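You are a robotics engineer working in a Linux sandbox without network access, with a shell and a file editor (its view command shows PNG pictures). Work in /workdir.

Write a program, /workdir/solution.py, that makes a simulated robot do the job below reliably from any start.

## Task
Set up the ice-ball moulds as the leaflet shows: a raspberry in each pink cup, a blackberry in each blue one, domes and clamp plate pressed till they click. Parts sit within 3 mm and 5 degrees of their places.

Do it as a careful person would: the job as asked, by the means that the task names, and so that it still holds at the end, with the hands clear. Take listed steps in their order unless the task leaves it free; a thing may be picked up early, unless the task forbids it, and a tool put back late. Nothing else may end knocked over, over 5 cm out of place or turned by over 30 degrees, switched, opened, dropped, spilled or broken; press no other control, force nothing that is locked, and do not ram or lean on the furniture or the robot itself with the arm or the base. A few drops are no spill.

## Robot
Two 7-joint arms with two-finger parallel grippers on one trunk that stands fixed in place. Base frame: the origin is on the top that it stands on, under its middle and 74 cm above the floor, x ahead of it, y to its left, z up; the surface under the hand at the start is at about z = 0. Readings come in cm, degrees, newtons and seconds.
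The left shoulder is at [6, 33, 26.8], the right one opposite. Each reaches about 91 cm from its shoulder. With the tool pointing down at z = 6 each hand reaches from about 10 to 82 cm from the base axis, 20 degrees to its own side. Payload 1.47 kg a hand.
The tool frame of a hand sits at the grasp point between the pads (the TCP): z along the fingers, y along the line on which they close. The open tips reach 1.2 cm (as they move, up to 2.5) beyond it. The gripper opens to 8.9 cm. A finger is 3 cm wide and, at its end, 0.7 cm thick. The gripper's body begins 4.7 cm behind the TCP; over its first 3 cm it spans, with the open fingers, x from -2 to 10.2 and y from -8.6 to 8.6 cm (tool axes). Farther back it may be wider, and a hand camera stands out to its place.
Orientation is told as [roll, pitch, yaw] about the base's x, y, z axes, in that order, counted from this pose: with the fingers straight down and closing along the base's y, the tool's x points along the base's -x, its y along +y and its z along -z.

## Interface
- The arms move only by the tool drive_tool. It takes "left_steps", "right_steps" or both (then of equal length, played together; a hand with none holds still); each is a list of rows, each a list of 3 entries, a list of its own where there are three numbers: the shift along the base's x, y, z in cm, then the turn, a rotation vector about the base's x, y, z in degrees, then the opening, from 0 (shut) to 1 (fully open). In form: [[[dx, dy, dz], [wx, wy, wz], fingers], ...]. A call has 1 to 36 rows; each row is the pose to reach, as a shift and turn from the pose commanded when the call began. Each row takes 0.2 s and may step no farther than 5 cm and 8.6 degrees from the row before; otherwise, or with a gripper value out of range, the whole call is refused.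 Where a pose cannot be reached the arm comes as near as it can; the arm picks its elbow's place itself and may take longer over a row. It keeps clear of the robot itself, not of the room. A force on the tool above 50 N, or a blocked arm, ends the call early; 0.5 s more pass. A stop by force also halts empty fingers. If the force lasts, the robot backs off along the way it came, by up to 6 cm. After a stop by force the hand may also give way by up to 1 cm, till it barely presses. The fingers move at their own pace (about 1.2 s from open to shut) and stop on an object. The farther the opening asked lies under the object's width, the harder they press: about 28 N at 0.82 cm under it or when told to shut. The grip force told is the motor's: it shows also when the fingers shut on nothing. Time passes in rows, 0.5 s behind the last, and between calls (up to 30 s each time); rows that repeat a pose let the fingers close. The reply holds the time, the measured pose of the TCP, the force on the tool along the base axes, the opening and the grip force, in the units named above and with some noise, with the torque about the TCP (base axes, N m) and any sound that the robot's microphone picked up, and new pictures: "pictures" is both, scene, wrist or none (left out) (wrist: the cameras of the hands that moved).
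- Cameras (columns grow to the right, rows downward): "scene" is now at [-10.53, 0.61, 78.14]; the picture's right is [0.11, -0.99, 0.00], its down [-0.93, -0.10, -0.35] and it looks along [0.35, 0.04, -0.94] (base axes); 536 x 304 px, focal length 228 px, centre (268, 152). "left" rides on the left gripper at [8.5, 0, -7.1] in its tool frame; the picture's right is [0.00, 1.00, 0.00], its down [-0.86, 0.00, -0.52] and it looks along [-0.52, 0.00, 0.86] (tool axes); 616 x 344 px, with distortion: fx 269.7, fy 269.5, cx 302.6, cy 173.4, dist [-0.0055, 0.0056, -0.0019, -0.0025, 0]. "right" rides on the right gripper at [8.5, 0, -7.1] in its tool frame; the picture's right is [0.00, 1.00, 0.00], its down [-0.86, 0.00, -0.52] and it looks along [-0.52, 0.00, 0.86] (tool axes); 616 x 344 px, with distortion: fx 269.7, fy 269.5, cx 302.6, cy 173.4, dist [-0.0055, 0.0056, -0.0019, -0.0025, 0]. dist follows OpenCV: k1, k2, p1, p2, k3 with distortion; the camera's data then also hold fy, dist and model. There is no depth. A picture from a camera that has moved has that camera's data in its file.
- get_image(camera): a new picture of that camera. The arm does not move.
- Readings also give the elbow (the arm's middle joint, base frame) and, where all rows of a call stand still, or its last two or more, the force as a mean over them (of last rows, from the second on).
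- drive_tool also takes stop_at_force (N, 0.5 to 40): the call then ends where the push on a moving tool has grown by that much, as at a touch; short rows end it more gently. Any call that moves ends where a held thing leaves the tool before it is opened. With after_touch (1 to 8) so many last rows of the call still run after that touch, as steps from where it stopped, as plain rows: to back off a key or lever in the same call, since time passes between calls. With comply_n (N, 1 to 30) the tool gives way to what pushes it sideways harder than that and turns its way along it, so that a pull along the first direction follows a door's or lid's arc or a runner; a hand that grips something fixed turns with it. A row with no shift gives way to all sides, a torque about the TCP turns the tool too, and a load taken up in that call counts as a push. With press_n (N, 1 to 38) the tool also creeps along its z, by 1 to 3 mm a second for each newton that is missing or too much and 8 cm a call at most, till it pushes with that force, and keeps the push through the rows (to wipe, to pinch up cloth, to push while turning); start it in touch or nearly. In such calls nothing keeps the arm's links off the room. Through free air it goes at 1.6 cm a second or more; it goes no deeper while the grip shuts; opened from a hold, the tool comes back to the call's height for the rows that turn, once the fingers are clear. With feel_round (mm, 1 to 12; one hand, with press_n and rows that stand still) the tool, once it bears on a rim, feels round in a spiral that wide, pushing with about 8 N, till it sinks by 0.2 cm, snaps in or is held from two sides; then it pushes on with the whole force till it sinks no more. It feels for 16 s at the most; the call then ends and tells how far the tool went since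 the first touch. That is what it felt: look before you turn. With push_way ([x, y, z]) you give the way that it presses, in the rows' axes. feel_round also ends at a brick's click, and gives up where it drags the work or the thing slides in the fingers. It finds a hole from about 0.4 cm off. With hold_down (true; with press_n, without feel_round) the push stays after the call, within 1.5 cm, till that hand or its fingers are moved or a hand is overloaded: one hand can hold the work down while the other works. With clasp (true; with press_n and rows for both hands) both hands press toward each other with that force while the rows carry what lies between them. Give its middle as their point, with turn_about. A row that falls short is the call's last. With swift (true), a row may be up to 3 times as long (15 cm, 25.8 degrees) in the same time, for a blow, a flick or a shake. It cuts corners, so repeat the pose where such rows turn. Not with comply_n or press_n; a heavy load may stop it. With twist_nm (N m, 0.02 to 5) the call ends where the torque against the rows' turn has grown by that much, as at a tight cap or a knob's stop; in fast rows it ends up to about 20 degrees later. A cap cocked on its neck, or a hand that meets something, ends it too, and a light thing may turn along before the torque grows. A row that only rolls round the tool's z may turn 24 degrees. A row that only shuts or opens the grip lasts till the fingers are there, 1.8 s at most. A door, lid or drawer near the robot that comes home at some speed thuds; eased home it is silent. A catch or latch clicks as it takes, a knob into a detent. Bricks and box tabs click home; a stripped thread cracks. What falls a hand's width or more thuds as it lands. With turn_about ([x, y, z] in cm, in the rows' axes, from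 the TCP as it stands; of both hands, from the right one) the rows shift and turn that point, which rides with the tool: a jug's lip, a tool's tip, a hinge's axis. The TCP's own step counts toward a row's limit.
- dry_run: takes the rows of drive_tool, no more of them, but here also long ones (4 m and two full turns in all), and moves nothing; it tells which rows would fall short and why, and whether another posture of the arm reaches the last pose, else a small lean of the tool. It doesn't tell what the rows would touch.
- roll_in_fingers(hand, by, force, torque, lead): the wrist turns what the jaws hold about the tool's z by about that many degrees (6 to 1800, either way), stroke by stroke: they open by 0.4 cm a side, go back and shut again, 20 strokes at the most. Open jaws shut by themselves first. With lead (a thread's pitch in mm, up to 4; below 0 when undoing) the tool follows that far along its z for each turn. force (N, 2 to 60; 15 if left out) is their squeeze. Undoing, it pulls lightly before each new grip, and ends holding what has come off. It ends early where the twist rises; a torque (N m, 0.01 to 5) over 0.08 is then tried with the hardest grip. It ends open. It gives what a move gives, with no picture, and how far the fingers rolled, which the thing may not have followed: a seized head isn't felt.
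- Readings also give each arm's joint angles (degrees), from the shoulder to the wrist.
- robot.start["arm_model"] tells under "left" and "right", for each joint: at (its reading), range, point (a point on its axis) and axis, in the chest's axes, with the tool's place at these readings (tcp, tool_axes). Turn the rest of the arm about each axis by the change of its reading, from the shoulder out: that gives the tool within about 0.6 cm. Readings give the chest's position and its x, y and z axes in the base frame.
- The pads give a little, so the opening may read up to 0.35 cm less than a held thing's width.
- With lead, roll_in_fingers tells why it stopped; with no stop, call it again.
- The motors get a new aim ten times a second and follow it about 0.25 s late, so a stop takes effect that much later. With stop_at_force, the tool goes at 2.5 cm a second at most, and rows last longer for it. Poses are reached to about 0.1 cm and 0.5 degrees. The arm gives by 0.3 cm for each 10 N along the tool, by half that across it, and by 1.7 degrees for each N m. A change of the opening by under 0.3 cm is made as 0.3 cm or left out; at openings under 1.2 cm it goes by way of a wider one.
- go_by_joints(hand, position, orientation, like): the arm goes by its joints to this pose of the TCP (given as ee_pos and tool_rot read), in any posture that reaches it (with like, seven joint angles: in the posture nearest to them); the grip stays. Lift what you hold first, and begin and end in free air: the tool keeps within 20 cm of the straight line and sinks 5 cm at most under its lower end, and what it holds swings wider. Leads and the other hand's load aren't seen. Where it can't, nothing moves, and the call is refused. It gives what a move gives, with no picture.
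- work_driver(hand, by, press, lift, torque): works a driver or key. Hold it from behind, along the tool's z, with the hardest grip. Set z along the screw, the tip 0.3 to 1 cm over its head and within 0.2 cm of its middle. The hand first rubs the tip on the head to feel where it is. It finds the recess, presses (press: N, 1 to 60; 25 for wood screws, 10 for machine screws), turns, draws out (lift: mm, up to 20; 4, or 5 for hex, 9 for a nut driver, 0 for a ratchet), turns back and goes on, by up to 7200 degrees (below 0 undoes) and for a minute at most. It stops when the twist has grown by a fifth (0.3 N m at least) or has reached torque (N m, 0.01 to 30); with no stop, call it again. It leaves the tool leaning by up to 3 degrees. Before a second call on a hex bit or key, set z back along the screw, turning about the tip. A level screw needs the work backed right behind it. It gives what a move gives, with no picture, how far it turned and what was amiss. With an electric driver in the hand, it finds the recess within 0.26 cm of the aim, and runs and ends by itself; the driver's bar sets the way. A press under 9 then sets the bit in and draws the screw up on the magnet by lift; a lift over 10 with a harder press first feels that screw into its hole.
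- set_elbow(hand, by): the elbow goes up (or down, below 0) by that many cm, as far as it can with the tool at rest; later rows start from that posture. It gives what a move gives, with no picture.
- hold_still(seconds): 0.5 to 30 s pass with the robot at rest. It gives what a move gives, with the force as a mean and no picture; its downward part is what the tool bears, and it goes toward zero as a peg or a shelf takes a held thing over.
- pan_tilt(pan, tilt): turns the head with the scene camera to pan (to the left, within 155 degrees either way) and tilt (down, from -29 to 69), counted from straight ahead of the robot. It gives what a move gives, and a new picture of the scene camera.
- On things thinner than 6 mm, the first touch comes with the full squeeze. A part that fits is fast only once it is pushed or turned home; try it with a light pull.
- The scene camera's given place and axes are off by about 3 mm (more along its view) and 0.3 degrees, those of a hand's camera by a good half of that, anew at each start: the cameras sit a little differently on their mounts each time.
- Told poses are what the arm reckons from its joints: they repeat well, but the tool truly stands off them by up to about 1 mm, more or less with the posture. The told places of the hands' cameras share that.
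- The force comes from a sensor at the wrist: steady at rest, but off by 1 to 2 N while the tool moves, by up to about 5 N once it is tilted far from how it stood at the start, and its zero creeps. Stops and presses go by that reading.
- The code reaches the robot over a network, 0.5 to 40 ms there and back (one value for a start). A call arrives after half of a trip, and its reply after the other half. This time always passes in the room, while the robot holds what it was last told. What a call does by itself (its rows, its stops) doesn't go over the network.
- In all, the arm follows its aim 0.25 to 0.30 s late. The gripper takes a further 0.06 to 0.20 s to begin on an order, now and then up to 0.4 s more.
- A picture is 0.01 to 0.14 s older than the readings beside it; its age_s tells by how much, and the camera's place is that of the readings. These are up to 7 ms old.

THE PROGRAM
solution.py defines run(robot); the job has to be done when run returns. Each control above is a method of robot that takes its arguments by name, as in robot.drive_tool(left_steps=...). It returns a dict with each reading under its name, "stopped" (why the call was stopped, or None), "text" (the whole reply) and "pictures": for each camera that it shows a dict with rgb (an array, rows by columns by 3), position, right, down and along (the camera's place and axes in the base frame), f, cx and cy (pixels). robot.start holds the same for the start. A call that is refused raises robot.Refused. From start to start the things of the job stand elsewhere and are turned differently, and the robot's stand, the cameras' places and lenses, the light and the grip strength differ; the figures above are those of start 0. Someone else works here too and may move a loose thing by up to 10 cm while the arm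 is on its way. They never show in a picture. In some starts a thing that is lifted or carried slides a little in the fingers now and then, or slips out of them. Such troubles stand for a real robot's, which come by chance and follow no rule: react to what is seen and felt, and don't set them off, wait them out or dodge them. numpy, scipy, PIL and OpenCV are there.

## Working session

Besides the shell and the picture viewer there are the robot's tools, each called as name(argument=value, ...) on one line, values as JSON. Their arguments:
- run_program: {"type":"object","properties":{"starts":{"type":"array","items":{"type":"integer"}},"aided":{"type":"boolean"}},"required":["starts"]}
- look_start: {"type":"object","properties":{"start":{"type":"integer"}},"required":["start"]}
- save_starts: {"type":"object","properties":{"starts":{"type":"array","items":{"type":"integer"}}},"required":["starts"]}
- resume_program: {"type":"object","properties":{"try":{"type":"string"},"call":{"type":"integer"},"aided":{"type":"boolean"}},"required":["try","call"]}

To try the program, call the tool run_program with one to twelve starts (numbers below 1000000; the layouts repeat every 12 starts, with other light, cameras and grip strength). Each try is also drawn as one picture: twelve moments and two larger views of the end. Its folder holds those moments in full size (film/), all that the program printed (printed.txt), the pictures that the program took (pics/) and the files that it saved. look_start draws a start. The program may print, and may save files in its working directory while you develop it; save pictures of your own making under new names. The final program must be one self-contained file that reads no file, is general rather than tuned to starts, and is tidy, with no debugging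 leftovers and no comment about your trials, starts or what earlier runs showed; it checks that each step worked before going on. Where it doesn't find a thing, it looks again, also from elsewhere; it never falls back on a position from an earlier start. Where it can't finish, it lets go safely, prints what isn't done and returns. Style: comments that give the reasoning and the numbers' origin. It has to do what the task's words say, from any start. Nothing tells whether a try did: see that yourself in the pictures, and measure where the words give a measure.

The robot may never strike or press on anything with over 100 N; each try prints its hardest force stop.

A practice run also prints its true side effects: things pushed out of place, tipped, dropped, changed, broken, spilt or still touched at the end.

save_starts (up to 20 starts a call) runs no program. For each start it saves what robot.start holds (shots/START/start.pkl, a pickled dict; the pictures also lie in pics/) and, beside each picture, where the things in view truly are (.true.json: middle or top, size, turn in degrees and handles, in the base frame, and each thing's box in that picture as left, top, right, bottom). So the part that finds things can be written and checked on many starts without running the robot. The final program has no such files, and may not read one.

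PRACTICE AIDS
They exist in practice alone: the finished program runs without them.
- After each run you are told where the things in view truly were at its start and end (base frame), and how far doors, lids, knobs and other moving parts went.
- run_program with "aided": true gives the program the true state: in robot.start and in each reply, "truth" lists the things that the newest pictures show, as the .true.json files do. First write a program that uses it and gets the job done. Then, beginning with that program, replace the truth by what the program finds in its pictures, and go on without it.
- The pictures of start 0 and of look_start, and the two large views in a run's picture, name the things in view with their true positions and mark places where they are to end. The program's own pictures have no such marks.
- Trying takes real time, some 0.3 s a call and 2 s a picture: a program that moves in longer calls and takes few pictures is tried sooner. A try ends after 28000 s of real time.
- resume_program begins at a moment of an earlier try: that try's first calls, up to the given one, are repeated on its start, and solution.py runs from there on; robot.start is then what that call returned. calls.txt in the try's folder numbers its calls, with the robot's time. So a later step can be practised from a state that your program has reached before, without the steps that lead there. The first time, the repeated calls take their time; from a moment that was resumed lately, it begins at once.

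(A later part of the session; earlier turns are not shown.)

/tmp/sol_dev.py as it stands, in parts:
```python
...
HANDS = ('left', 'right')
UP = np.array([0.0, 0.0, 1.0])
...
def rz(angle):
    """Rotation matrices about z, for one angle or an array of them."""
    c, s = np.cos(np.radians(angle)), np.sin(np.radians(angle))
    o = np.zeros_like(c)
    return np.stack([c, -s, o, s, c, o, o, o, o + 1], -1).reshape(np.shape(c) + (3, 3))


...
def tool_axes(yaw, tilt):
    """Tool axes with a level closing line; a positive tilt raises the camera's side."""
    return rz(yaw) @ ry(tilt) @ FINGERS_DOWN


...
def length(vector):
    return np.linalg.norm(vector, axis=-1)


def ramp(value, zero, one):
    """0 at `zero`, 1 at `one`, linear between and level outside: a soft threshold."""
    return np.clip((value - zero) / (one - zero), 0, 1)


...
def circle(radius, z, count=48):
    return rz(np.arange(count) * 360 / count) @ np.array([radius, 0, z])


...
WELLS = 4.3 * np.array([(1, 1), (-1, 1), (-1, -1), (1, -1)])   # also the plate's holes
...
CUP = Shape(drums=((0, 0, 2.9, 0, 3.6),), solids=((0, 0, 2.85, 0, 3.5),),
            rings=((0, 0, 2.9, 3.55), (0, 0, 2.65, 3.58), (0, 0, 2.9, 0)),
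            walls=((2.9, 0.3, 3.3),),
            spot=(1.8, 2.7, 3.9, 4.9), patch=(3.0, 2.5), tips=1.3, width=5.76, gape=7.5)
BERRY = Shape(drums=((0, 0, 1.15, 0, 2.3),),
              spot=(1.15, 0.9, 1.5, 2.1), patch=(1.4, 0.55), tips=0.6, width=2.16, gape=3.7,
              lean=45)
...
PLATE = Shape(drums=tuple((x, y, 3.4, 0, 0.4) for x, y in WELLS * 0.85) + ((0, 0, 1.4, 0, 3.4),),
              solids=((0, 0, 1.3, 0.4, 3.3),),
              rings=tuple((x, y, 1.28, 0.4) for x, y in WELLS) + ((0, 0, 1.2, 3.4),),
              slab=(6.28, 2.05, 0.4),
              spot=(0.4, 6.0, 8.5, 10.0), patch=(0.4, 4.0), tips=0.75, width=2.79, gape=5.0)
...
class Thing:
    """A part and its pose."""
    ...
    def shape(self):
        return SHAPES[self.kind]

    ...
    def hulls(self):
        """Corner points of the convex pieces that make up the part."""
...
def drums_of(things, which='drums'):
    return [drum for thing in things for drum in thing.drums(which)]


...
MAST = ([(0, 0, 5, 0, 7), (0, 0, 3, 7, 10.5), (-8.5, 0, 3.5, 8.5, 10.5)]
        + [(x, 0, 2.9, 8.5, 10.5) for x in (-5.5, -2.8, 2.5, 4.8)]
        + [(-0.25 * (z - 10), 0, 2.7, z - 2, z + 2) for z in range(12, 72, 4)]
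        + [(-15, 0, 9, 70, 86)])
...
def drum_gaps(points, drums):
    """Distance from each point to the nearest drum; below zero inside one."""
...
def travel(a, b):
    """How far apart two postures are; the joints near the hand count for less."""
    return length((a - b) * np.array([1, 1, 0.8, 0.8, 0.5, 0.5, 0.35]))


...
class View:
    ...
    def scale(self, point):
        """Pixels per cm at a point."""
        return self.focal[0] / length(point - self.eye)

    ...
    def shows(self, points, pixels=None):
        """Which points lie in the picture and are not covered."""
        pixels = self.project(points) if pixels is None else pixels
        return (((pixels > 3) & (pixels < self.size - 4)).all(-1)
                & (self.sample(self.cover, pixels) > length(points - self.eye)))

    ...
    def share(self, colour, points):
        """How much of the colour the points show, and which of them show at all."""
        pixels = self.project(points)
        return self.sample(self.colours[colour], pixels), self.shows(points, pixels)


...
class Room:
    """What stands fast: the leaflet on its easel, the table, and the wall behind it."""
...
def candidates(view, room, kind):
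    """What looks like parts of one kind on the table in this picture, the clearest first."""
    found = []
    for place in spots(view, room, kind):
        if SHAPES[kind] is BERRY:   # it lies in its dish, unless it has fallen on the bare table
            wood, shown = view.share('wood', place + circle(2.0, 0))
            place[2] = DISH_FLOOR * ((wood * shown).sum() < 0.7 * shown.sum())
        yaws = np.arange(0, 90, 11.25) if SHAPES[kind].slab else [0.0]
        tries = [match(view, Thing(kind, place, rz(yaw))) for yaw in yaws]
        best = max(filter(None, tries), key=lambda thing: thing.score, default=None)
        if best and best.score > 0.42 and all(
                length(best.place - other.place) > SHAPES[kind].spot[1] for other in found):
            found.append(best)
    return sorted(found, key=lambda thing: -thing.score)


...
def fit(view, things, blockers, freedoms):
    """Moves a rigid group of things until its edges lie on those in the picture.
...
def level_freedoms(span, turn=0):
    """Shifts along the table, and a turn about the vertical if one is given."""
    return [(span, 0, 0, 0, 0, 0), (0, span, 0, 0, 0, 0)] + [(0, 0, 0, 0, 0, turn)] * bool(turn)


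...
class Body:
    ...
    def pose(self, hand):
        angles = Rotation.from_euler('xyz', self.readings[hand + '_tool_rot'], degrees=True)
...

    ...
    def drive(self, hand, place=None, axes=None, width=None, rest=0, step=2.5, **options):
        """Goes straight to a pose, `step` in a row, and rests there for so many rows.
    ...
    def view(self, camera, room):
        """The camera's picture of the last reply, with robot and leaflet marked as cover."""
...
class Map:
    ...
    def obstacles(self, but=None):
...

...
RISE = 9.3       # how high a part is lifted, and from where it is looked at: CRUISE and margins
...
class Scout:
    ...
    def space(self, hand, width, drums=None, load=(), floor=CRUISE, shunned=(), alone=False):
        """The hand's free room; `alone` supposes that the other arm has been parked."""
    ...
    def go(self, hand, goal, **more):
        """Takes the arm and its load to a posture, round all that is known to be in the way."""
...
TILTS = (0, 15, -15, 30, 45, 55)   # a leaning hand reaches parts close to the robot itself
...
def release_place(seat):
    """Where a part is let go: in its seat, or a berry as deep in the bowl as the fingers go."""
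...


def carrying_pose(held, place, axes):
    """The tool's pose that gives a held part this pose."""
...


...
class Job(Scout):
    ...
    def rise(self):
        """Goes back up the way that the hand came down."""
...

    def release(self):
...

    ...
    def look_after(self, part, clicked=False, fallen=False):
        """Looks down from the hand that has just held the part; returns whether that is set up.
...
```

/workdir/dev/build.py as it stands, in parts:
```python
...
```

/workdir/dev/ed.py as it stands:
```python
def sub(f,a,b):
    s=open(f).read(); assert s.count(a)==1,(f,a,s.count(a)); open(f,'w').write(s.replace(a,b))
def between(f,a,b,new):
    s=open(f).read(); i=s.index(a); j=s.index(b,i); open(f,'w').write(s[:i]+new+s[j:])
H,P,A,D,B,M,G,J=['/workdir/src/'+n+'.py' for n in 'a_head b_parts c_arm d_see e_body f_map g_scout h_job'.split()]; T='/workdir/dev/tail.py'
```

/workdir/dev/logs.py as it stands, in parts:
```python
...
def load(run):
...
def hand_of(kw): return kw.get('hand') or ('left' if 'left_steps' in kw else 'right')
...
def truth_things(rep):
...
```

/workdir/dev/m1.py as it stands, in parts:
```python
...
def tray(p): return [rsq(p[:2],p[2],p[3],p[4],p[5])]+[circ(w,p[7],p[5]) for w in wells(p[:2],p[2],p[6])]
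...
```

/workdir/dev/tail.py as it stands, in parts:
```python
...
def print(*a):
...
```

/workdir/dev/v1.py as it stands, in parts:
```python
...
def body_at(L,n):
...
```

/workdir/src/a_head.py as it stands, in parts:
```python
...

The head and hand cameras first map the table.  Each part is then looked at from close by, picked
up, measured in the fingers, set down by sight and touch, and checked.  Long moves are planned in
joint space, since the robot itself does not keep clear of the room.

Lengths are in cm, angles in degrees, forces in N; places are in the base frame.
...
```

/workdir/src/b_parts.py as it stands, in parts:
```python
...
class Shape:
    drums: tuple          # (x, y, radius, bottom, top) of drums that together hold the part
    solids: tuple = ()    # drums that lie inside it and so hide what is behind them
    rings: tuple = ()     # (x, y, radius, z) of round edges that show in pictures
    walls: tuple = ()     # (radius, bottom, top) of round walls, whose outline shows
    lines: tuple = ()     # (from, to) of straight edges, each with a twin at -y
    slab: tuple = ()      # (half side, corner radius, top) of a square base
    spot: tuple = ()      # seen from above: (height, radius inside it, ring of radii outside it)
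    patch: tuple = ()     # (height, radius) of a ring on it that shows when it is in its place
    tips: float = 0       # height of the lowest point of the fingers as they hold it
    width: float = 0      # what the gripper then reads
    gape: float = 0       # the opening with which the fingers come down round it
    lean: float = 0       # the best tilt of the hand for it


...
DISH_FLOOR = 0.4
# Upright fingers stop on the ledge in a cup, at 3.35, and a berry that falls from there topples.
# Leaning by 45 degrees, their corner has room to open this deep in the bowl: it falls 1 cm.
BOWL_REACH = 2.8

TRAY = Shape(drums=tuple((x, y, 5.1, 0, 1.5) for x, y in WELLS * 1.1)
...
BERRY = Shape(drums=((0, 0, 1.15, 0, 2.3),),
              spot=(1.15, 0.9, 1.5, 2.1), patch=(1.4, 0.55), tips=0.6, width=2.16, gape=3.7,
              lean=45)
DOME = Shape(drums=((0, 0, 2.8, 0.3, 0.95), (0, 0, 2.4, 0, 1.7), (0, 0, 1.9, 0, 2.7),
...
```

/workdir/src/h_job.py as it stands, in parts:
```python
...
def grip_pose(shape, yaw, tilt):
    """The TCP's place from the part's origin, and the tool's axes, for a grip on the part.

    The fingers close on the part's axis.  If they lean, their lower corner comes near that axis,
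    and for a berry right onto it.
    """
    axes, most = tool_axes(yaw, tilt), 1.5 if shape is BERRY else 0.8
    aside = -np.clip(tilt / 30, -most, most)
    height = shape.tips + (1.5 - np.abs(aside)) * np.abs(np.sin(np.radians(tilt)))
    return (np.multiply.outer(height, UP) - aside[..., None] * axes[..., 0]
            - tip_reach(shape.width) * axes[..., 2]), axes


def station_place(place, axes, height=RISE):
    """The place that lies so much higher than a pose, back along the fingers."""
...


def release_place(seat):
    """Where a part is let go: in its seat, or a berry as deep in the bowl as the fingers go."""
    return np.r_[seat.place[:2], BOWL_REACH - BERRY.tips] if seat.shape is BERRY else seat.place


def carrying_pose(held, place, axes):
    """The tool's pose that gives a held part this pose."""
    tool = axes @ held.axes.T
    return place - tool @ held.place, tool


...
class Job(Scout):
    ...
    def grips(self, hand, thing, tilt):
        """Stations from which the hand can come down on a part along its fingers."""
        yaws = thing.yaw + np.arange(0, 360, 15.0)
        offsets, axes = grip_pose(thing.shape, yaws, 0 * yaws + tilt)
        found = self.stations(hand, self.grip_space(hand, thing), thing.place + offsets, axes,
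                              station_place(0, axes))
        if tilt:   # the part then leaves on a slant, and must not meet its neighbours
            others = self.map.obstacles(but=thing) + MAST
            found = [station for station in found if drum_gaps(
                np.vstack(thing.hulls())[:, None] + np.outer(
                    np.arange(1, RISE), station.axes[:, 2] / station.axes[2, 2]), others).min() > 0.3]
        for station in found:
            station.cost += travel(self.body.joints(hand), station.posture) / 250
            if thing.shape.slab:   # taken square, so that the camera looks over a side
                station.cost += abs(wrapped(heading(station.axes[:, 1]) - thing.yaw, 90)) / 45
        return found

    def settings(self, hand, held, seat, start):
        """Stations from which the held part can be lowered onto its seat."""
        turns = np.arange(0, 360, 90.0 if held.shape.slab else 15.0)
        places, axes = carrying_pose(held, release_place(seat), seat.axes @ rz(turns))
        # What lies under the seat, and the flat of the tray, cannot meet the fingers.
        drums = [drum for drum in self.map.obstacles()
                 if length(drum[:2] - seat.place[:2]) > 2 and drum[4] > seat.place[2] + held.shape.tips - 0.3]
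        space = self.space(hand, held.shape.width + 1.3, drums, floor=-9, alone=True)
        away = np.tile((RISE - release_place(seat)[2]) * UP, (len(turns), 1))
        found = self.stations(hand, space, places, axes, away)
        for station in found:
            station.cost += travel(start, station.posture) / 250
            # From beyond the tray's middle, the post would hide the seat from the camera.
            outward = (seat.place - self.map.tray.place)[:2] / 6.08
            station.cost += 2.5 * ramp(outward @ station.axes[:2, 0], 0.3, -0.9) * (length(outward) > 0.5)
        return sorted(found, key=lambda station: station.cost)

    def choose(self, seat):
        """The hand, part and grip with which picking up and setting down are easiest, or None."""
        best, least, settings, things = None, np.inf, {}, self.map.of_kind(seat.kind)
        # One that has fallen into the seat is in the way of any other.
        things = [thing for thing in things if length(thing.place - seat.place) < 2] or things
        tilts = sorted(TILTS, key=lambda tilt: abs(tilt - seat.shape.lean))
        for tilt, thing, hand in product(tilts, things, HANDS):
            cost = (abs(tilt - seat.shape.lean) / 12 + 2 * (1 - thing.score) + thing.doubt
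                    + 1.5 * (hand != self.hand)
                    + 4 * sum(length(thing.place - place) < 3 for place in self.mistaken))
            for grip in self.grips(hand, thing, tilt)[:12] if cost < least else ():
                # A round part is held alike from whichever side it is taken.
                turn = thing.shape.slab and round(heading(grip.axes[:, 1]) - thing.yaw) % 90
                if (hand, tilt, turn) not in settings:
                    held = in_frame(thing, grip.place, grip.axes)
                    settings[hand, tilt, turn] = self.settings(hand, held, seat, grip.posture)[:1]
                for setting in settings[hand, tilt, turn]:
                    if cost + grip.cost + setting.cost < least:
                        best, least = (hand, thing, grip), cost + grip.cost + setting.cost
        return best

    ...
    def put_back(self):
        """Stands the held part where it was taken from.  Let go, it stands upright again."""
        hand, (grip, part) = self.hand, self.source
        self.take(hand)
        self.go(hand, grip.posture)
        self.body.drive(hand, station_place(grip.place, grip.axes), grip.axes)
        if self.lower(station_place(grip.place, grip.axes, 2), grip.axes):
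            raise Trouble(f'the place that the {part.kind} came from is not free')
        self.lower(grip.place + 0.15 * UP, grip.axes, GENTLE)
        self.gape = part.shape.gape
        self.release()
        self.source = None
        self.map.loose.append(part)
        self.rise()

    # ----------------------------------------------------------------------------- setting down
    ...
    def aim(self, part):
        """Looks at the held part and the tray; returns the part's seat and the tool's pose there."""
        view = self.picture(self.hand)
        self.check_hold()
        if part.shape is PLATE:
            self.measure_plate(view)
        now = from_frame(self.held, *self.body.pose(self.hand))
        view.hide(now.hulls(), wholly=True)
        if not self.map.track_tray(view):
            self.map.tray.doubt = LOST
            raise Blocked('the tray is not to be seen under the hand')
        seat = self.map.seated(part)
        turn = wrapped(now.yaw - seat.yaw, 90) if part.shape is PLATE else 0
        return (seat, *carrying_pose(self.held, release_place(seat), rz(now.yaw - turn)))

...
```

```bash
cd /workdir; cat > dev/q6.py <<'EOF'
"""single-cup fit from the look_after picture, as offset from the tray's well"""
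exec(open('dev/v1.py').read().split("if __name__=='__main__' and len")[0])
import glob
E=[]
for run in sorted(g for a in sys.argv[1:] for g in glob.glob(f'runs/{a}_*')):
    L=load(run[5:]); D=open(run+'/detail.txt').read(); out=[]
    for m in re.finditer(r'#(\d+) seated (\w+ cup) (\w+) shown (\S+) colour (\S+)',D):
        k=int(m[1])
        h=hand_of(L[k][1]); b=body_at(L,k); v=b.view(h,Room()); P,A=b.pose(h); tip=P+2.5*A[:,2]
        T=truth_things(L[k][2]); cups=[th for t,th in T if th.shape is CUP and abs(t['centre'][2]-2.2)<.1]
        trs=[th for t,th in T if th.kind=='tray']
        if not trs or not cups: continue
        tr=trs[0]; tr.place[2]=0; cup=min(cups,key=lambda c:length((c.place-tip)[:2]))
        if length((cup.place-tip)[:2])>2.5: continue
        ws=[w for w in WELLS if min(length((tr.place+tr.axes@np.r_[w,.4]-c.place)[:2]) for c in cups)<1]
        wells=[Thing('pink cup',tr.place+tr.axes@np.r_[w,.4]) for w in ws]
        t2,sh=fit(v,[tr]+wells,[],level_freedoms(.8,3))
        wells=[Thing('pink cup',t2.place+t2.axes@np.r_[w,.4]) for w in ws]
        seat=min(wells,key=lambda c:length(c.place-cup.place))
        f,s=fit(v,[seat],drums_of([t2]+[w for w in wells if w is not seat],'solids'),level_freedoms(.4))
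        F=np.array([np.cross(A[:,1],UP),A[:,1]])[:,:2]
        e0,e1=F@(seat.place-cup.place)[:2],F@(f.place-cup.place)[:2]; E.append((*e0,*e1,s,np.degrees(np.arcsin(A[2,0]))))
        out.append(f"{e0.round(2)}->{e1.round(2)} {s:.2f}")
    print(run[-2:],' | '.join(out))
E=np.array(E); print('rms tray',np.sqrt((E[:,:2]**2).mean(0)),'cup',np.sqrt((E[:,2:4]**2).mean(0)),'mean',E[:,:4].mean(0).round(3),'max',length(E[:,:2]).max(),length(E[:,2:4]).max())
EOF
python3 dev/q6.py 034
```

```text
24 [ 0.01 -0.1 ]->[-0.02 -0.1 ] 0.73 | [-0.15  0.01]->[-0.08  0.  ] 0.78 | [0.05 0.09]->[0.03 0.09] 0.86 | [-0.02  0.01]->[-0.31  0.02] 0.79
25 [0.05 0.05]->[0.05 0.03] 0.90 | [0.04 0.07]->[0.03 0.06] 0.79 | [0.01 0.05]->[0.01 0.02] 0.95 | [-0.04 -0.07]->[-0.04 -0.05] 0.81
26 [-0.03  0.11]->[-0.09  0.09] 0.64 | [0.   0.03]->[-0.02  0.04] 0.69 | [0.07 0.03]->[0.01 0.06] 0.78 | [-0.12  0.07]->[-0.03  0.07] 0.68
27 [0.05 0.  ]->[0.02 0.  ] 0.79 | [-0.03 -0.01]->[0.21 0.08] 0.52 | [ 0.11 -0.03]->[ 0.07 -0.05] 0.70 | [0.06 0.01]->[ 0.32 -0.03] 0.56
28 [ 0.13 -0.05]->[ 0.05 -0.08] 0.73 | [0.11 0.06]->[0.09 0.07] 0.80 | [0.12 0.01]->[ 0.08 -0.01] 0.85 | [-0.01 -0.1 ]->[ 0.02 -0.09] 0.83
29 [ 0.13 -0.02]->[ 0.07 -0.03] 0.73 | [ 0.05 -0.09]->[ 0.03 -0.08] 0.68 | [0.08 0.1 ]->[0.07 0.06] 0.71 | [-0.04 -0.  ]->[-0.04 -0.  ] 0.75
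30 [ 0.03 -0.06]->[ 0.01 -0.06] 0.81 | [-0.01 -0.07]->[ 0.   -0.07] 0.86 | [ 0.05 -0.05]->[-0.01 -0.06] 0.68 | [0.03 0.  ]->[ 0.02 -0.01] 0.79
31 [-0.02  0.1 ]->[-0.03  0.07] 0.72 | [-0.01  0.03]->[-0.02  0.05] 0.72 | [-0.02 -0.07]->[-0.1  -0.09] 0.79 | [-0.01 -0.03]->[-0.04 -0.03] 0.82
32 [ 0.16 -0.03]->[ 0.08 -0.04] 0.89 | [ 0.07 -0.02]->[ 0.   -0.02] 0.76 | [0.15 0.06]->[0.1  0.06] 0.79 | [ 0.03 -0.04]->[ 0.03 -0.04] 0.79
33 [0.02 0.03]->[-0.01  0.04] 0.81 | [-0.06  0.03]->[-0.04  0.03] 0.73 | [-0.05  0.03]->[ 0.21 -0.04] 0.48 | [0.08 0.06]->[0.32 0.01] 0.65
34 [0.01 0.07]->[0.01 0.05] 0.76 | [0.02 0.07]->[0.04 0.1 ] 0.73 | [-0.03 -0.09]->[ 0.   -0.08] 0.76 | [-0.1   0.04]->[-0.06  0.06] 0.79
35 [-0.18  0.05]->[-0.05  0.04] 0.80 | [ 0.04 -0.02]->[-0.02 -0.02] 0.72 | [-0.02  0.04]->[0.03 0.04] 0.69 | [ 0.12 -0.07]->[ 0.05 -0.03] 0.69
rms tray [0.07569575 0.05730776] cup [0.10094308 0.05619698] mean [0.02  0.005 0.022 0.002] max 0.18346445559116714 0.31931869660339884
```

```bash
cd /workdir
python3 - <<'EOF'
exec(open('/workdir/dev/ed.py').read())
sub(P,"""# Upright fingers stop on the ledge in a cup, at 3.35, and a berry that falls from there topples.
# Leaning by 45 degrees, their corner has room to open this deep in the bowl: it falls 1 cm.
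BOWL_REACH = 2.8
""","""# A berry has to fall the last bit, and the further it falls, the more it rolls.  Upright fingers
# stop on the ledge in the cup; leaning by 30 degrees or more, their corner fits into the bowl.
LEDGE_REACH, BOWL_REACH = 3.45, 2.8
""")
sub(P,"""tips=0.6, width=2.16, gape=3.7,
              lean=45)""","""tips=0.6, width=2.16, gape=3.7,
              lean=30)""")
sub(P,"lean: float = 0       # the best tilt of the hand for it","lean: float = 0       # the tilt that the hand should have at least")
sub(J,"""    The fingers close on the part's axis.  If they lean, their lower corner comes near that axis,
    and for a berry right onto it.
    \"\"\"
    axes, most = tool_axes(yaw, tilt), 1.5 if shape is BERRY else 0.8
    aside = -np.clip(tilt / 30, -most, most)
""","""    The fingers close on the part's axis.  If they lean, their lower corner comes near that axis;
    for a berry so near that the piece of them that dips into the bowl is centred in it.
    \"\"\"
    axes, most = tool_axes(yaw, tilt), 1.5 if shape is BERRY else 0.8
    aside = -np.clip(tilt / 27, -most, most)
""")
between(J,"def release_place(seat):","def carrying_pose",'''def release_place(held, seat):
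    """Where a part is let go: in its seat, or a berry as deep in the cup as the fingers go."""
    if seat.shape is not BERRY:
        return seat.place
    leaning = -held.axes[2, 2] < np.cos(np.radians(BERRY.lean - 3))
    return np.r_[seat.place[:2], (BOWL_REACH if leaning else LEDGE_REACH) - BERRY.tips]


''')
sub(J,"""        places, axes = carrying_pose(held, release_place(seat), seat.axes @ rz(turns))
""","""        goal = release_place(held, seat)
        places, axes = carrying_pose(held, goal, seat.axes @ rz(turns))
""")
sub(J,"(RISE - release_place(seat)[2]) * UP","(RISE - goal[2]) * UP")
sub(J,"carrying_pose(self.held, release_place(seat), rz(now.yaw - turn)))","carrying_pose(self.held, release_place(self.held, seat), rz(now.yaw - turn)))")
sub(J,"""        tilts = sorted(TILTS, key=lambda tilt: abs(tilt - seat.shape.lean))
        for tilt, thing, hand in product(tilts, things, HANDS):
            cost = (abs(tilt - seat.shape.lean) / 12 + 2 * (1 - thing.score) + thing.doubt
                    + 1.5 * (hand != self.hand)
""","""        lean = seat.shape.lean
        tilts = {tilt: abs(tilt - lean) / 12 + 6 * (abs(tilt) < lean) for tilt in TILTS}
        for tilt, thing, hand in product(sorted(tilts, key=tilts.get), things, HANDS):
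            cost = (tilts[tilt] + 2 * (1 - thing.score) + thing.doubt + 1.5 * (hand != self.hand)
""")
sub(J,"""        self.release()
        self.rise()
        if not self.look_after(part, clicked""","""        self.release()
        if shape is BERRY:   # open fingers that rub on the bowl would lift the light cup
            body.drive(hand, width=self.gape - 0.3, rest=1)
        self.rise()
        if not self.look_after(part, clicked""")
EOF
python3 dev/build.py tail; time python3 dev/fake.py 0 1 2 3 4 5 > /tmp/f1.txt & cd /workdir; python3 dev/fake.py 6 7 8 9 10 11 > /tmp/f2.txt; wait; cat /tmp/f1.txt /tmp/f2.txt
```

```text
1907 lines
start 0    blue  l t30 c6.5/4.8 n2/1 T62 | raspb r t30 c2.6/2.2 n5/3 T20 | black r t30 c2.9/1.1 n3/3 T7 | raspb r t45 c2.2/3.3 n2/4 T32 | black l t30 c2.4/2.8 n2/3 T25
start 1    raspb r t30 c2.8/2.4 n2/3 T8 | black r t30 c1.2/2.3 n2/3 T31 | raspb r t30 c2.1/1.4 n2/3 T26
start 2    raspb l t30 c4.1/1.8 n1/2 T3 | black l t30 c2.5/2.4 n1/2 T58 | raspb r t30 c2.5/2.1 n3/1 T4 | black r t30 c0.4/2.5 n1/3 T41
start 3    blue  r t45 c4.3/4.9 n5/4 T88 | raspb r t30 c3.5/1.9 n2/1 T10 | black r t30 c1.9/2.2 n1/2 T7 | raspb r t30 c3.4/2.6 n1/2 T5 | black r t30 c1.7/2.4 n2/3 T42
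start 4    pink  l t15 c0.2/5.6 n1/1 T44 | raspb l t30 c3.7/4.0 n1/4 T98 | black l t30 c2.7/2.3 n3/2 T16 | raspb l t30 c3.4/2.7 n3/3 T67 | black l t30 c2.5/2.3 n2/1 T0
start 5    raspb l t30 c3.9/1.5 n2/3 T52 | black r t30 c2.0/2.5 n4/2 T37 | raspb r t30 c2.3/2.9 n2/2 T11 | black r t30 c1.9/2.7 n2/3 T49
start 6    raspb l t30 c2.0/1.9 n2/1 T11 | black l t30 c1.2/2.1 n1/2 T11 | raspb l t30 c1.9/2.6 n2/2 T56 | black l t30 c0.5/1.9 n2/1 T12
start 7    raspb r t30 c1.7/2.2 n2/2 T13 | black r t30 c0.6/3.3 n2/2 T32 | raspb r t30 c1.7/2.4 n2/3 T52 | black r t30 c0.8/1.4 n2/1 T1
start 8    raspb l t30 c2.3/1.7 n1/1 T0 | black l t30 c1.7/2.2 n1/2 T20 | raspb l t30 c1.7/2.8 n2/3 T50 | black l t30 c0.6/2.0 n2/1 T12
start 9    blue  r t15 c2.4/1.6 n3/3 T36 | blue  r t45 c3.6/6.3 n3/5 T46 | raspb r t30 c3.7/2.6 n4/4 T38 | black r t30 c2.2/2.4 n2/2 T41 | raspb l t30 c6.0/2.3 n5/3 T50 | black l t30 c3.0/1.1 n3/4 T41
start 10    raspb r t30 c1.6/2.2 n2/2 T17 | black r t30 c0.6/3.6 n2/3 T54 | raspb r t30 c2.1/2.4 n3/4 T39 | black r t30 c0.5/2.1 n2/1 T14
start 11    raspb l t30 c2.5/2.9 n2/3 T42 | black l t30 c0.8/2.1 n2/3 T10 | raspb l t30 c1.9/0.8 n1/2 T17 | black l t30 c1.4/2.0 n1/2 T5
real	1m47.636s
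user	1m45.551s
sys	0m0.935s
```

```bash
cd /workdir; cat > dev/q7.py <<'EOF'
"""wood share round berries in the dish / on the table"""
exec(open('dev/v1.py').read().split("if __name__=='__main__' and len")[0])
import glob
R=[]
for run in sorted(g for a in sys.argv[1:] for g in glob.glob(f'runs/{a}*')):
    L=load(run[5:]); room=Room()
    ns=[n for n in range(1,len(L)) if not isinstance(L[n][2],str) and L[n][2].get('pictures') and any('berry' in t['name'] and 'dish' not in t['name'] and t['centre'][2]<1.7 for t in L[n][2].get('truth',[]))]
    tab=[n for n in ns if any('berry' in t['name'] and 'dish' not in t['name'] and t['centre'][2]<1.3 for t in L[n][2]['truth'])]
    for n in sorted(set(ns[::4]+tab)):
        b=body_at(L,n); c=list(L[n][2]['pictures'])[0]; v=b.view(c,room)
        for t,th in truth_things(L[n][2]):
            if th.shape is BERRY and t['centre'][2]<1.7 and v.shows(np.array([t['centre']]))[0] and v.scale(th.place)>5:
                P=th.place*(1,1,0); wood,shown=v.share('wood',P+circle(2.0,0)); pale,_=v.share('pale',P+circle(2.0,0))
                if shown.sum()>5: R.append((t['centre'][2]<1.3,(wood*shown).sum()/shown.sum(),(pale*shown).sum()/shown.sum(),v.scale(P),shown.mean(),int(run[-2:].strip('t')),n))
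R=np.array(R)
D=R[R[:,0]==0]; print('dish n',len(D),'wood pct',np.percentile(D[:,1],[50,90,95,99,100]).round(2),'pale',np.percentile(D[:,2],[0,1,5,10,50]).round(2))
print(D[np.argsort(-D[:,1])[:12]].round(2))
print('table'); print(R[R[:,0]==1].round(2))
EOF
python3 dev/q7.py 034_start26 034_start24 034_start29 034_start31 034_start33 2>&1 | cut -c1-150
```

```text
dish n 51 wood pct [0.   0.   0.25 0.47 0.52] pale [0.36 0.41 0.53 0.64 0.98]
[[0.000e+00 5.200e-01 4.700e-01 5.610e+00 1.000e+00 2.400e+01 2.700e+01]
 [0.000e+00 4.300e-01 5.800e-01 5.490e+00 7.100e-01 2.600e+01 2.400e+01]
 [0.000e+00 2.500e-01 7.500e-01 5.290e+00 1.000e+00 2.600e+01 2.400e+01]
 [0.000e+00 2.500e-01 5.600e-01 1.222e+01 1.000e+00 3.300e+01 5.300e+01]
 [0.000e+00 3.000e-02 9.500e-01 8.000e+00 1.000e+00 2.900e+01 4.800e+01]
 [0.000e+00 0.000e+00 9.800e-01 6.890e+00 1.000e+00 3.100e+01 3.800e+01]
 [0.000e+00 0.000e+00 9.800e-01 7.320e+00 1.000e+00 3.100e+01 3.800e+01]
 [0.000e+00 0.000e+00 9.600e-01 1.824e+01 8.800e-01 3.300e+01 1.630e+02]
 [0.000e+00 0.000e+00 9.900e-01 1.859e+01 8.800e-01 3.100e+01 1.400e+02]
 [0.000e+00 0.000e+00 1.000e+00 8.900e+00 1.000e+00 2.400e+01 8.200e+01]
 [0.000e+00 0.000e+00 1.000e+00 1.111e+01 1.000e+00 2.400e+01 1.470e+02]
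 [0.000e+00 0.000e+00 1.000e+00 9.070e+00 1.000e+00 2.400e+01 8.200e+01]]
table
[[1.000e+00 1.000e+00 1.000e-02 7.770e+00 6.500e-01 2.600e+01 1.980e+02]
 [1.000e+00 5.400e-01 4.100e-01 1.218e+01 1.000e+00 2.600e+01 2.010e+02]
 [1.000e+00 7.700e-01 7.000e-02 1.887e+01 8.800e-01 2.600e+01 2.040e+02]
 [1.000e+00 5.300e-01 4.200e-01 1.202e+01 1.000e+00 2.600e+01 2.350e+02]
 [1.000e+00 5.400e-01 4.100e-01 1.196e+01 1.000e+00 2.600e+01 2.380e+02]
 [1.000e+00 7.800e-01 4.000e-02 1.877e+01 8.800e-01 2.600e+01 2.410e+02]]
```

```bash
cd /workdir; for s in 24 29 35; do grep -B6 "not to be seen under" runs/034_start$s/detail.txt | cut -c1-150; echo; done; echo; cat runs/034_start*/detail.txt | grep "fit tray" | awk '{print $4, $5}' | python3 -c "
import sys,numpy as np
R=np.array([(float(l.split()[0]),float(l.split()[1][1:])) for l in sys.stdin])
for a,b in ((0,6),(6,11),(11,16),(16,20),(20,40)):
    r=R[(R[:,1]>=a)&(R[:,1]<b),0]; print(a,b,len(r),np.histogram(r,np.arange(0,1.01,.1))[0])
"; grep -B3 "not between" runs/034_start*/detail.txt | cut -c1-160;  cat runs/034_start*/detail.txt | grep -B1 "closed ask" | grep fit | awk '{k=$3; s=($4 ~ /^[0-9]/)?$4:$5; print k, s}' | sort | awk '{if(!($1 in m)||$2<m[$1])m[$1]=$2; n[$1]++; t[$1]+=$2} END{for(k in m)print k,m[k],t[k]/n[k],n[k]}'
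```

```text
     #272 fit dome 0.87 s12 d[-0.01 -0.    0.  ] err [-0.02 -0.04  0.  ]
     #275 fit dome 0.54 s18 d[ 0.   -0.03  0.  ] err [-0.02 -0.07  0.  ]
     #276 closed ask 1.27 2.21 23.8 True
     #279 fit tray 0.56 s11 d[-0.01 -0.1   0.  ] dyaw 0.4 err [ 0.   -0.18  0.05] yaw 0.4
     #279 inhand true-believed (tool) [ 0.01 -0.07  0.  ] tilt 0
     #282 fit tray 0.38 s12 d[-0.28 -0.3   0.  ] dyaw 3.3 err [-0.28 -0.48  0.05] yaw 3.8
#282 !! dome: the tray is not to be seen under the hand

     #54 fit blue cup 0.52 s19 d[0.01 0.03 0.  ] err [-0.01  0.03  0.  ]
     #55 closed ask 4.86 5.79 23.8 True
     #58 fit tray 0.57 s11 d[ 0.02 -0.04  0.  ] dyaw 0.1 err [ 0.07 -0.07  0.05] yaw 0.8
     #58 inhand true-believed (tool) [0.08 0.01 0.04] tilt 0
     #61 fit tray 0.38 s15 d[ 0.06 -0.01  0.  ] dyaw 0.7 err [ 0.12 -0.08  0.05] yaw 1.5
     #61 fit tray 0.39 s15 d[0.21 0.19 0.  ] dyaw 1.5 err [ 0.13 -0.08  0.05] yaw 1.5
#61 !! blue cup: the tray is not to be seen under the hand

     #80 fit blue cup 0.74 s13 d[-0.03 -0.02  0.  ] err [0.08 0.05 0.  ]
     #83 fit blue cup 0.48 s20 d[0.03 0.03 0.  ] err [0.11 0.09 0.  ]
     #84 closed ask 4.86 5.79 22.9 True
     #87 fit tray 0.55 s11 d[0.25 0.09 0.  ] dyaw -1.3 err [0.23 0.08 0.05] yaw -1.4
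     #87 inhand true-believed (tool) [0.12 0.04 0.03] tilt 0
     #90 fit tray 0.39 s15 d[-0.13 -0.19  0.  ] dyaw 1.1 err [ 0.1  -0.11  0.05] yaw -0.3
#90 !! blue cup: the tray is not to be seen under the hand


0 6 101 [ 0  0  0  0  0  1  6  5 16 73]
6 11 125 [ 0  0  1  0  6  8 37 36 19 18]
11 16 466 [  0   0   2   8  16  84 162 137  49   8]
16 20 0 [0 0 0 0 0 0 0 0 0 0]
20 40 0 [0 0 0 0 0 0 0 0 0 0]
runs/034_start28/detail.txt-     #329 fit tray 0.71 s5 d[-0.19  0.54  0.  ] dyaw 0.1 err [-0.09  0.49  0.05] yaw 0.4
runs/034_start28/detail.txt-     #329 fit clamp plate 0.63 s12 d[ 0.16 -0.12  0.  ] dyaw -1.3 err [-0.09 -0.05  0.  ] yaw 0.2
runs/034_start28/detail.txt-     #332 fit clamp plate 0.25 s20 d[-0.03  0.1   0.  ] dyaw -0.0 
runs/034_start28/detail.txt:#332 !! clamp plate: the clamp plate is not between the fingers
--
runs/034_start30/detail.txt-     #23 fit tray 0.90 s7 d[-0.09 -0.04  0.  ] dyaw 0.4 err [0.02 0.06 0.05] yaw 0.7
runs/034_start30/detail.txt-     #23 fit pink cup 0.84 s13 d[ 0.11 -0.03  0.  ] err [0.01 0.06 0.  ]
runs/034_start30/detail.txt-     #26 fit pink cup 0.22 s20 d[-0.89  0.67  0.  ] 
runs/034_start30/detail.txt:#26 !! pink cup: the pink cup is not between the fingers
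--
runs/034_start33/detail.txt-     #341 fit tray 0.70 s9 d[-0.01 -0.06  0.  ] dyaw 0.1 err [0.12 0.03 0.05] yaw -0.1
runs/034_start33/detail.txt-     #341 fit dome 0.98 s10 d[ 0.04 -0.19  0.  ] err [ 0.11 -0.13  0.  ]
runs/034_start33/detail.txt-     #344 fit dome 0.25 s16 d[0.42 0.09 0.  ] 
runs/034_start33/detail.txt:#344 !! dome: the dome is not between the fingers
blackberry 0.52 0.680833 24
raspberry 0.42 0.615 26
pink 0.49 0.591667 24
dome 0.48 0.643125 48
clamp 0.42 0.518333 12
blue 0.38 0.548 25
```

```bash
cd /workdir; python3 - <<'EOF'
exec(open('/workdir/dev/ed.py').read())
sub(D,"((wood * shown).sum() < 0.7 * shown.sum())","((wood * shown).sum() < 0.35 * shown.sum())")
EOF
awk 'length>100{print FILENAME":"FNR": "length": "$0}' src/*.py; cat dev/build.py; python3 -m pyflakes --version; python3 -m pycodestyle --version
```

```text
src/c_arm.py:221: 101:             """Adds the branch that gets as far as it can toward the aim; returns if it got there."""
src/d_see.py:176: 102:         plates = np.vstack([np.vstack([circle(radius, 0, 8)[:, :2], (0, 0)]) + (x, y) for x, y, radius
src/d_see.py:187: 101:                 points = (spots @ rz(-poses[:, 2]) + (poses * (1, 1, 0))[:, None]).astype(np.float32)
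src/d_see.py:221: 104:             bins = np.histogram(points @ normal, np.arange(least - 1.25, most, 0.5), weights=weights)[0]
src/g_scout.py:128: 102:         postures, index = arm.postures(places, tool_axes(yaws, np.resize([31, 31, 31, 0], len(yaws))))
src/h_job.py:76: 102:         return self.space(hand, thing.shape.gape, self.map.obstacles(but=thing), floor=-9, alone=True)
src/h_job.py:88: 102:                     np.arange(1, RISE), station.axes[:, 2] / station.axes[2, 2]), others).min() > 0.3]
src/h_job.py:102: 110:                  if length(drum[:2] - seat.place[:2]) > 2 and drum[4] > seat.place[2] + held.shape.tips - 0.3]
src/h_job.py:110: 106:             station.cost += 2.5 * ramp(outward @ station.axes[:2, 0], 0.3, -0.9) * (length(outward) > 0.5)
src/h_job.py:284: 101:         """Looks at the held part and the tray; returns the part's seat and the tool's pose there."""
"""build.py [tail]: src/*.py -> solution.py (with dev/<tail>.py appended for dev runs)"""
import glob,sys
def source(): return ''.join(open(f).read() for f in sorted(glob.glob('/workdir/src/*.py'))).rstrip()+'\n'
def module(tail=None):
    import types
    s=source()+(open(f'/workdir/dev/{tail}.py').read() if tail else '')
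    open('/tmp/sol_dev.py','w').write(s)
    m=types.ModuleType('sol'); sys.modules['sol']=m; exec(compile(s,'/tmp/sol_dev.py','exec'),m.__dict__); return m
if __name__=='__main__':
    s=source()+''.join('\n\n'+open(f'/workdir/dev/{t}.py').read() for t in sys.argv[1:])
    compile(s,'solution.py','exec'); open('/workdir/solution.py','w').write(s); print(len(s.splitlines()),'lines')
python3.13: No module named pyflakes
python3.13: No module named pycodestyle
```

```bash
cd /workdir; python3 - <<'EOF'
exec(open('/workdir/dev/ed.py').read())
sub(A,'"""Adds the branch that gets as far as it can toward the aim; returns if it got there."""','"""Adds a branch that goes toward the aim while it can; returns if it got there."""')
sub(D,"""        plates = np.vstack([np.vstack([circle(radius, 0, 8)[:, :2], (0, 0)]) + (x, y) for x, y, radius
                            in ((-15, 8.5, 1.5), (-2.8, 9.8, 2.5), (12.3, 7, 3))])
""","""        plates = np.vstack([np.vstack([circle(radius, 0, 8)[:, :2], (0, 0)]) + (x, y)
                            for x, y, radius in ((-15, 8.5, 1.5), (-2.8, 9.8, 2.5), (12.3, 7, 3))])
""")
sub(D,"points = (spots @ rz(-poses[:, 2]) + (poses * (1, 1, 0))[:, None]).astype(np.float32)","points = np.float32(spots @ rz(-poses[:, 2]) + (poses * (1, 1, 0))[:, None])")
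sub(D,"""            bins = np.histogram(points @ normal, np.arange(least - 1.25, most, 0.5), weights=weights)[0]
            lengths = np.convolve(bins, np.ones(5), 'valid')
""","""            bins = np.arange(least - 1.25, most, 0.5)
            lengths = np.convolve(np.histogram(points @ normal, bins, weights=weights)[0],
                                  np.ones(5), 'valid')
""")
sub(G,"""        postures, index = arm.postures(places, tool_axes(yaws, np.resize([31, 31, 31, 0], len(yaws))))
""","""        tilts = np.resize([31, 31, 31, 0], len(yaws))
        postures, index = arm.postures(places, tool_axes(yaws, tilts))
""")
sub(J,"""        return self.space(hand, thing.shape.gape, self.map.obstacles(but=thing), floor=-9, alone=True)
""","""        drums = self.map.obstacles(but=thing)
        return self.space(hand, thing.shape.gape, drums, floor=-9, alone=True)
""")
sub(J,"""            others = self.map.obstacles(but=thing) + MAST
            found = [station for station in found if drum_gaps(
                np.vstack(thing.hulls())[:, None] + np.outer(
                    np.arange(1, RISE), station.axes[:, 2] / station.axes[2, 2]), others).min() > 0.3]
""","""            others, corners = self.map.obstacles(but=thing) + MAST, np.vstack(thing.hulls())
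            heights = np.arange(1, RISE)[:, None, None]
            found = [station for station in found
                     if drum_gaps(station_place(corners, station.axes, heights), others).min() > 0.3]
""")
sub(J,"""        drums = [drum for drum in self.map.obstacles()
                 if length(drum[:2] - seat.place[:2]) > 2 and drum[4] > seat.place[2] + held.shape.tips - 0.3]
""","""        drums = [drum for drum in self.map.obstacles() if length(drum[:2] - seat.place[:2]) > 2
                 and drum[4] > seat.place[2] + held.shape.tips - 0.3]
""")
sub(J,"""        for station in found:
            station.cost += travel(start, station.posture) / 250
            # From beyond the tray's middle, the post would hide the seat from the camera.
            outward = (seat.place - self.map.tray.place)[:2] / 6.08
            station.cost += 2.5 * ramp(outward @ station.axes[:2, 0], 0.3, -0.9) * (length(outward) > 0.5)
""","""        outward = (seat.place - self.map.tray.place)[:2] / length(WELLS[0])
        for station in found:
            station.cost += travel(start, station.posture) / 250
            # From beyond the tray's middle, the post would hide a well from the camera.
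            if seat.shape is not PLATE:
                station.cost += 2.5 * ramp(outward @ station.axes[:2, 0], 0.3, -0.9)
""")
sub(J,'''"""Looks at the held part and the tray; returns the part's seat and the tool's pose there."""''','''"""Looks at the tray; returns the held part's seat and the tool's pose there."""''')
sub(H,"""The head and hand cameras first map the table.  Each part is then looked at from close by, picked
up, measured in the fingers, set down by sight and touch, and checked.  Long moves are planned in
joint space, since the robot itself does not keep clear of the room.
""","""The head and hand cameras first map the table.  Each part is then looked at from close by, picked
up, set down by sight and touch, and checked; a step that goes wrong starts over.  Long moves are
planned in joint space, since the robot itself does not keep clear of the room.
""")
EOF
awk 'length>100{print FILENAME":"FNR": "length": "$0}' src/*.py; sed -n 80,92p src/h_job.py
```

```text
src/h_job.py:89: 101:                      if drum_gaps(station_place(corners, station.axes, heights), others).min() > 0.3]
        """Stations from which the hand can come down on a part along its fingers."""
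        yaws = thing.yaw + np.arange(0, 360, 15.0)
        offsets, axes = grip_pose(thing.shape, yaws, 0 * yaws + tilt)
        found = self.stations(hand, self.grip_space(hand, thing), thing.place + offsets, axes,
                              station_place(0, axes))
        if tilt:   # the part then leaves on a slant, and must not meet its neighbours
            others, corners = self.map.obstacles(but=thing) + MAST, np.vstack(thing.hulls())
            heights = np.arange(1, RISE)[:, None, None]
            found = [station for station in found
                     if drum_gaps(station_place(corners, station.axes, heights), others).min() > 0.3]
        for station in found:
            station.cost += travel(self.body.joints(hand), station.posture) / 250
            if thing.shape.slab:   # taken square, so that the camera looks over a side
```

```bash
cd /workdir; python3 - <<'EOF'
exec(open('/workdir/dev/ed.py').read())
sub(J,"""            heights = np.arange(1, RISE)[:, None, None]
            found = [station for station in found
                     if drum_gaps(station_place(corners, station.axes, heights), others).min() > 0.3]
""","""            steps = np.arange(1, RISE)[:, None, None]
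            found = [station for station in found
                     if drum_gaps(station_place(corners, station.axes, steps), others).min() > 0.3]
""")
EOF
python3 dev/build.py tail; timeout 200 python3 dev/fake.py 3
```

```text
1911 lines
start 3    blue  r t45 c4.3/4.9 n5/4 T88 | raspb r t30 c3.5/1.9 n2/1 T10 | black r t30 c1.9/2.2 n1/2 T7 | raspb r t30 c3.4/2.6 n1/2 T5 | black r t30 c1.7/2.4 n2/3 T42
```

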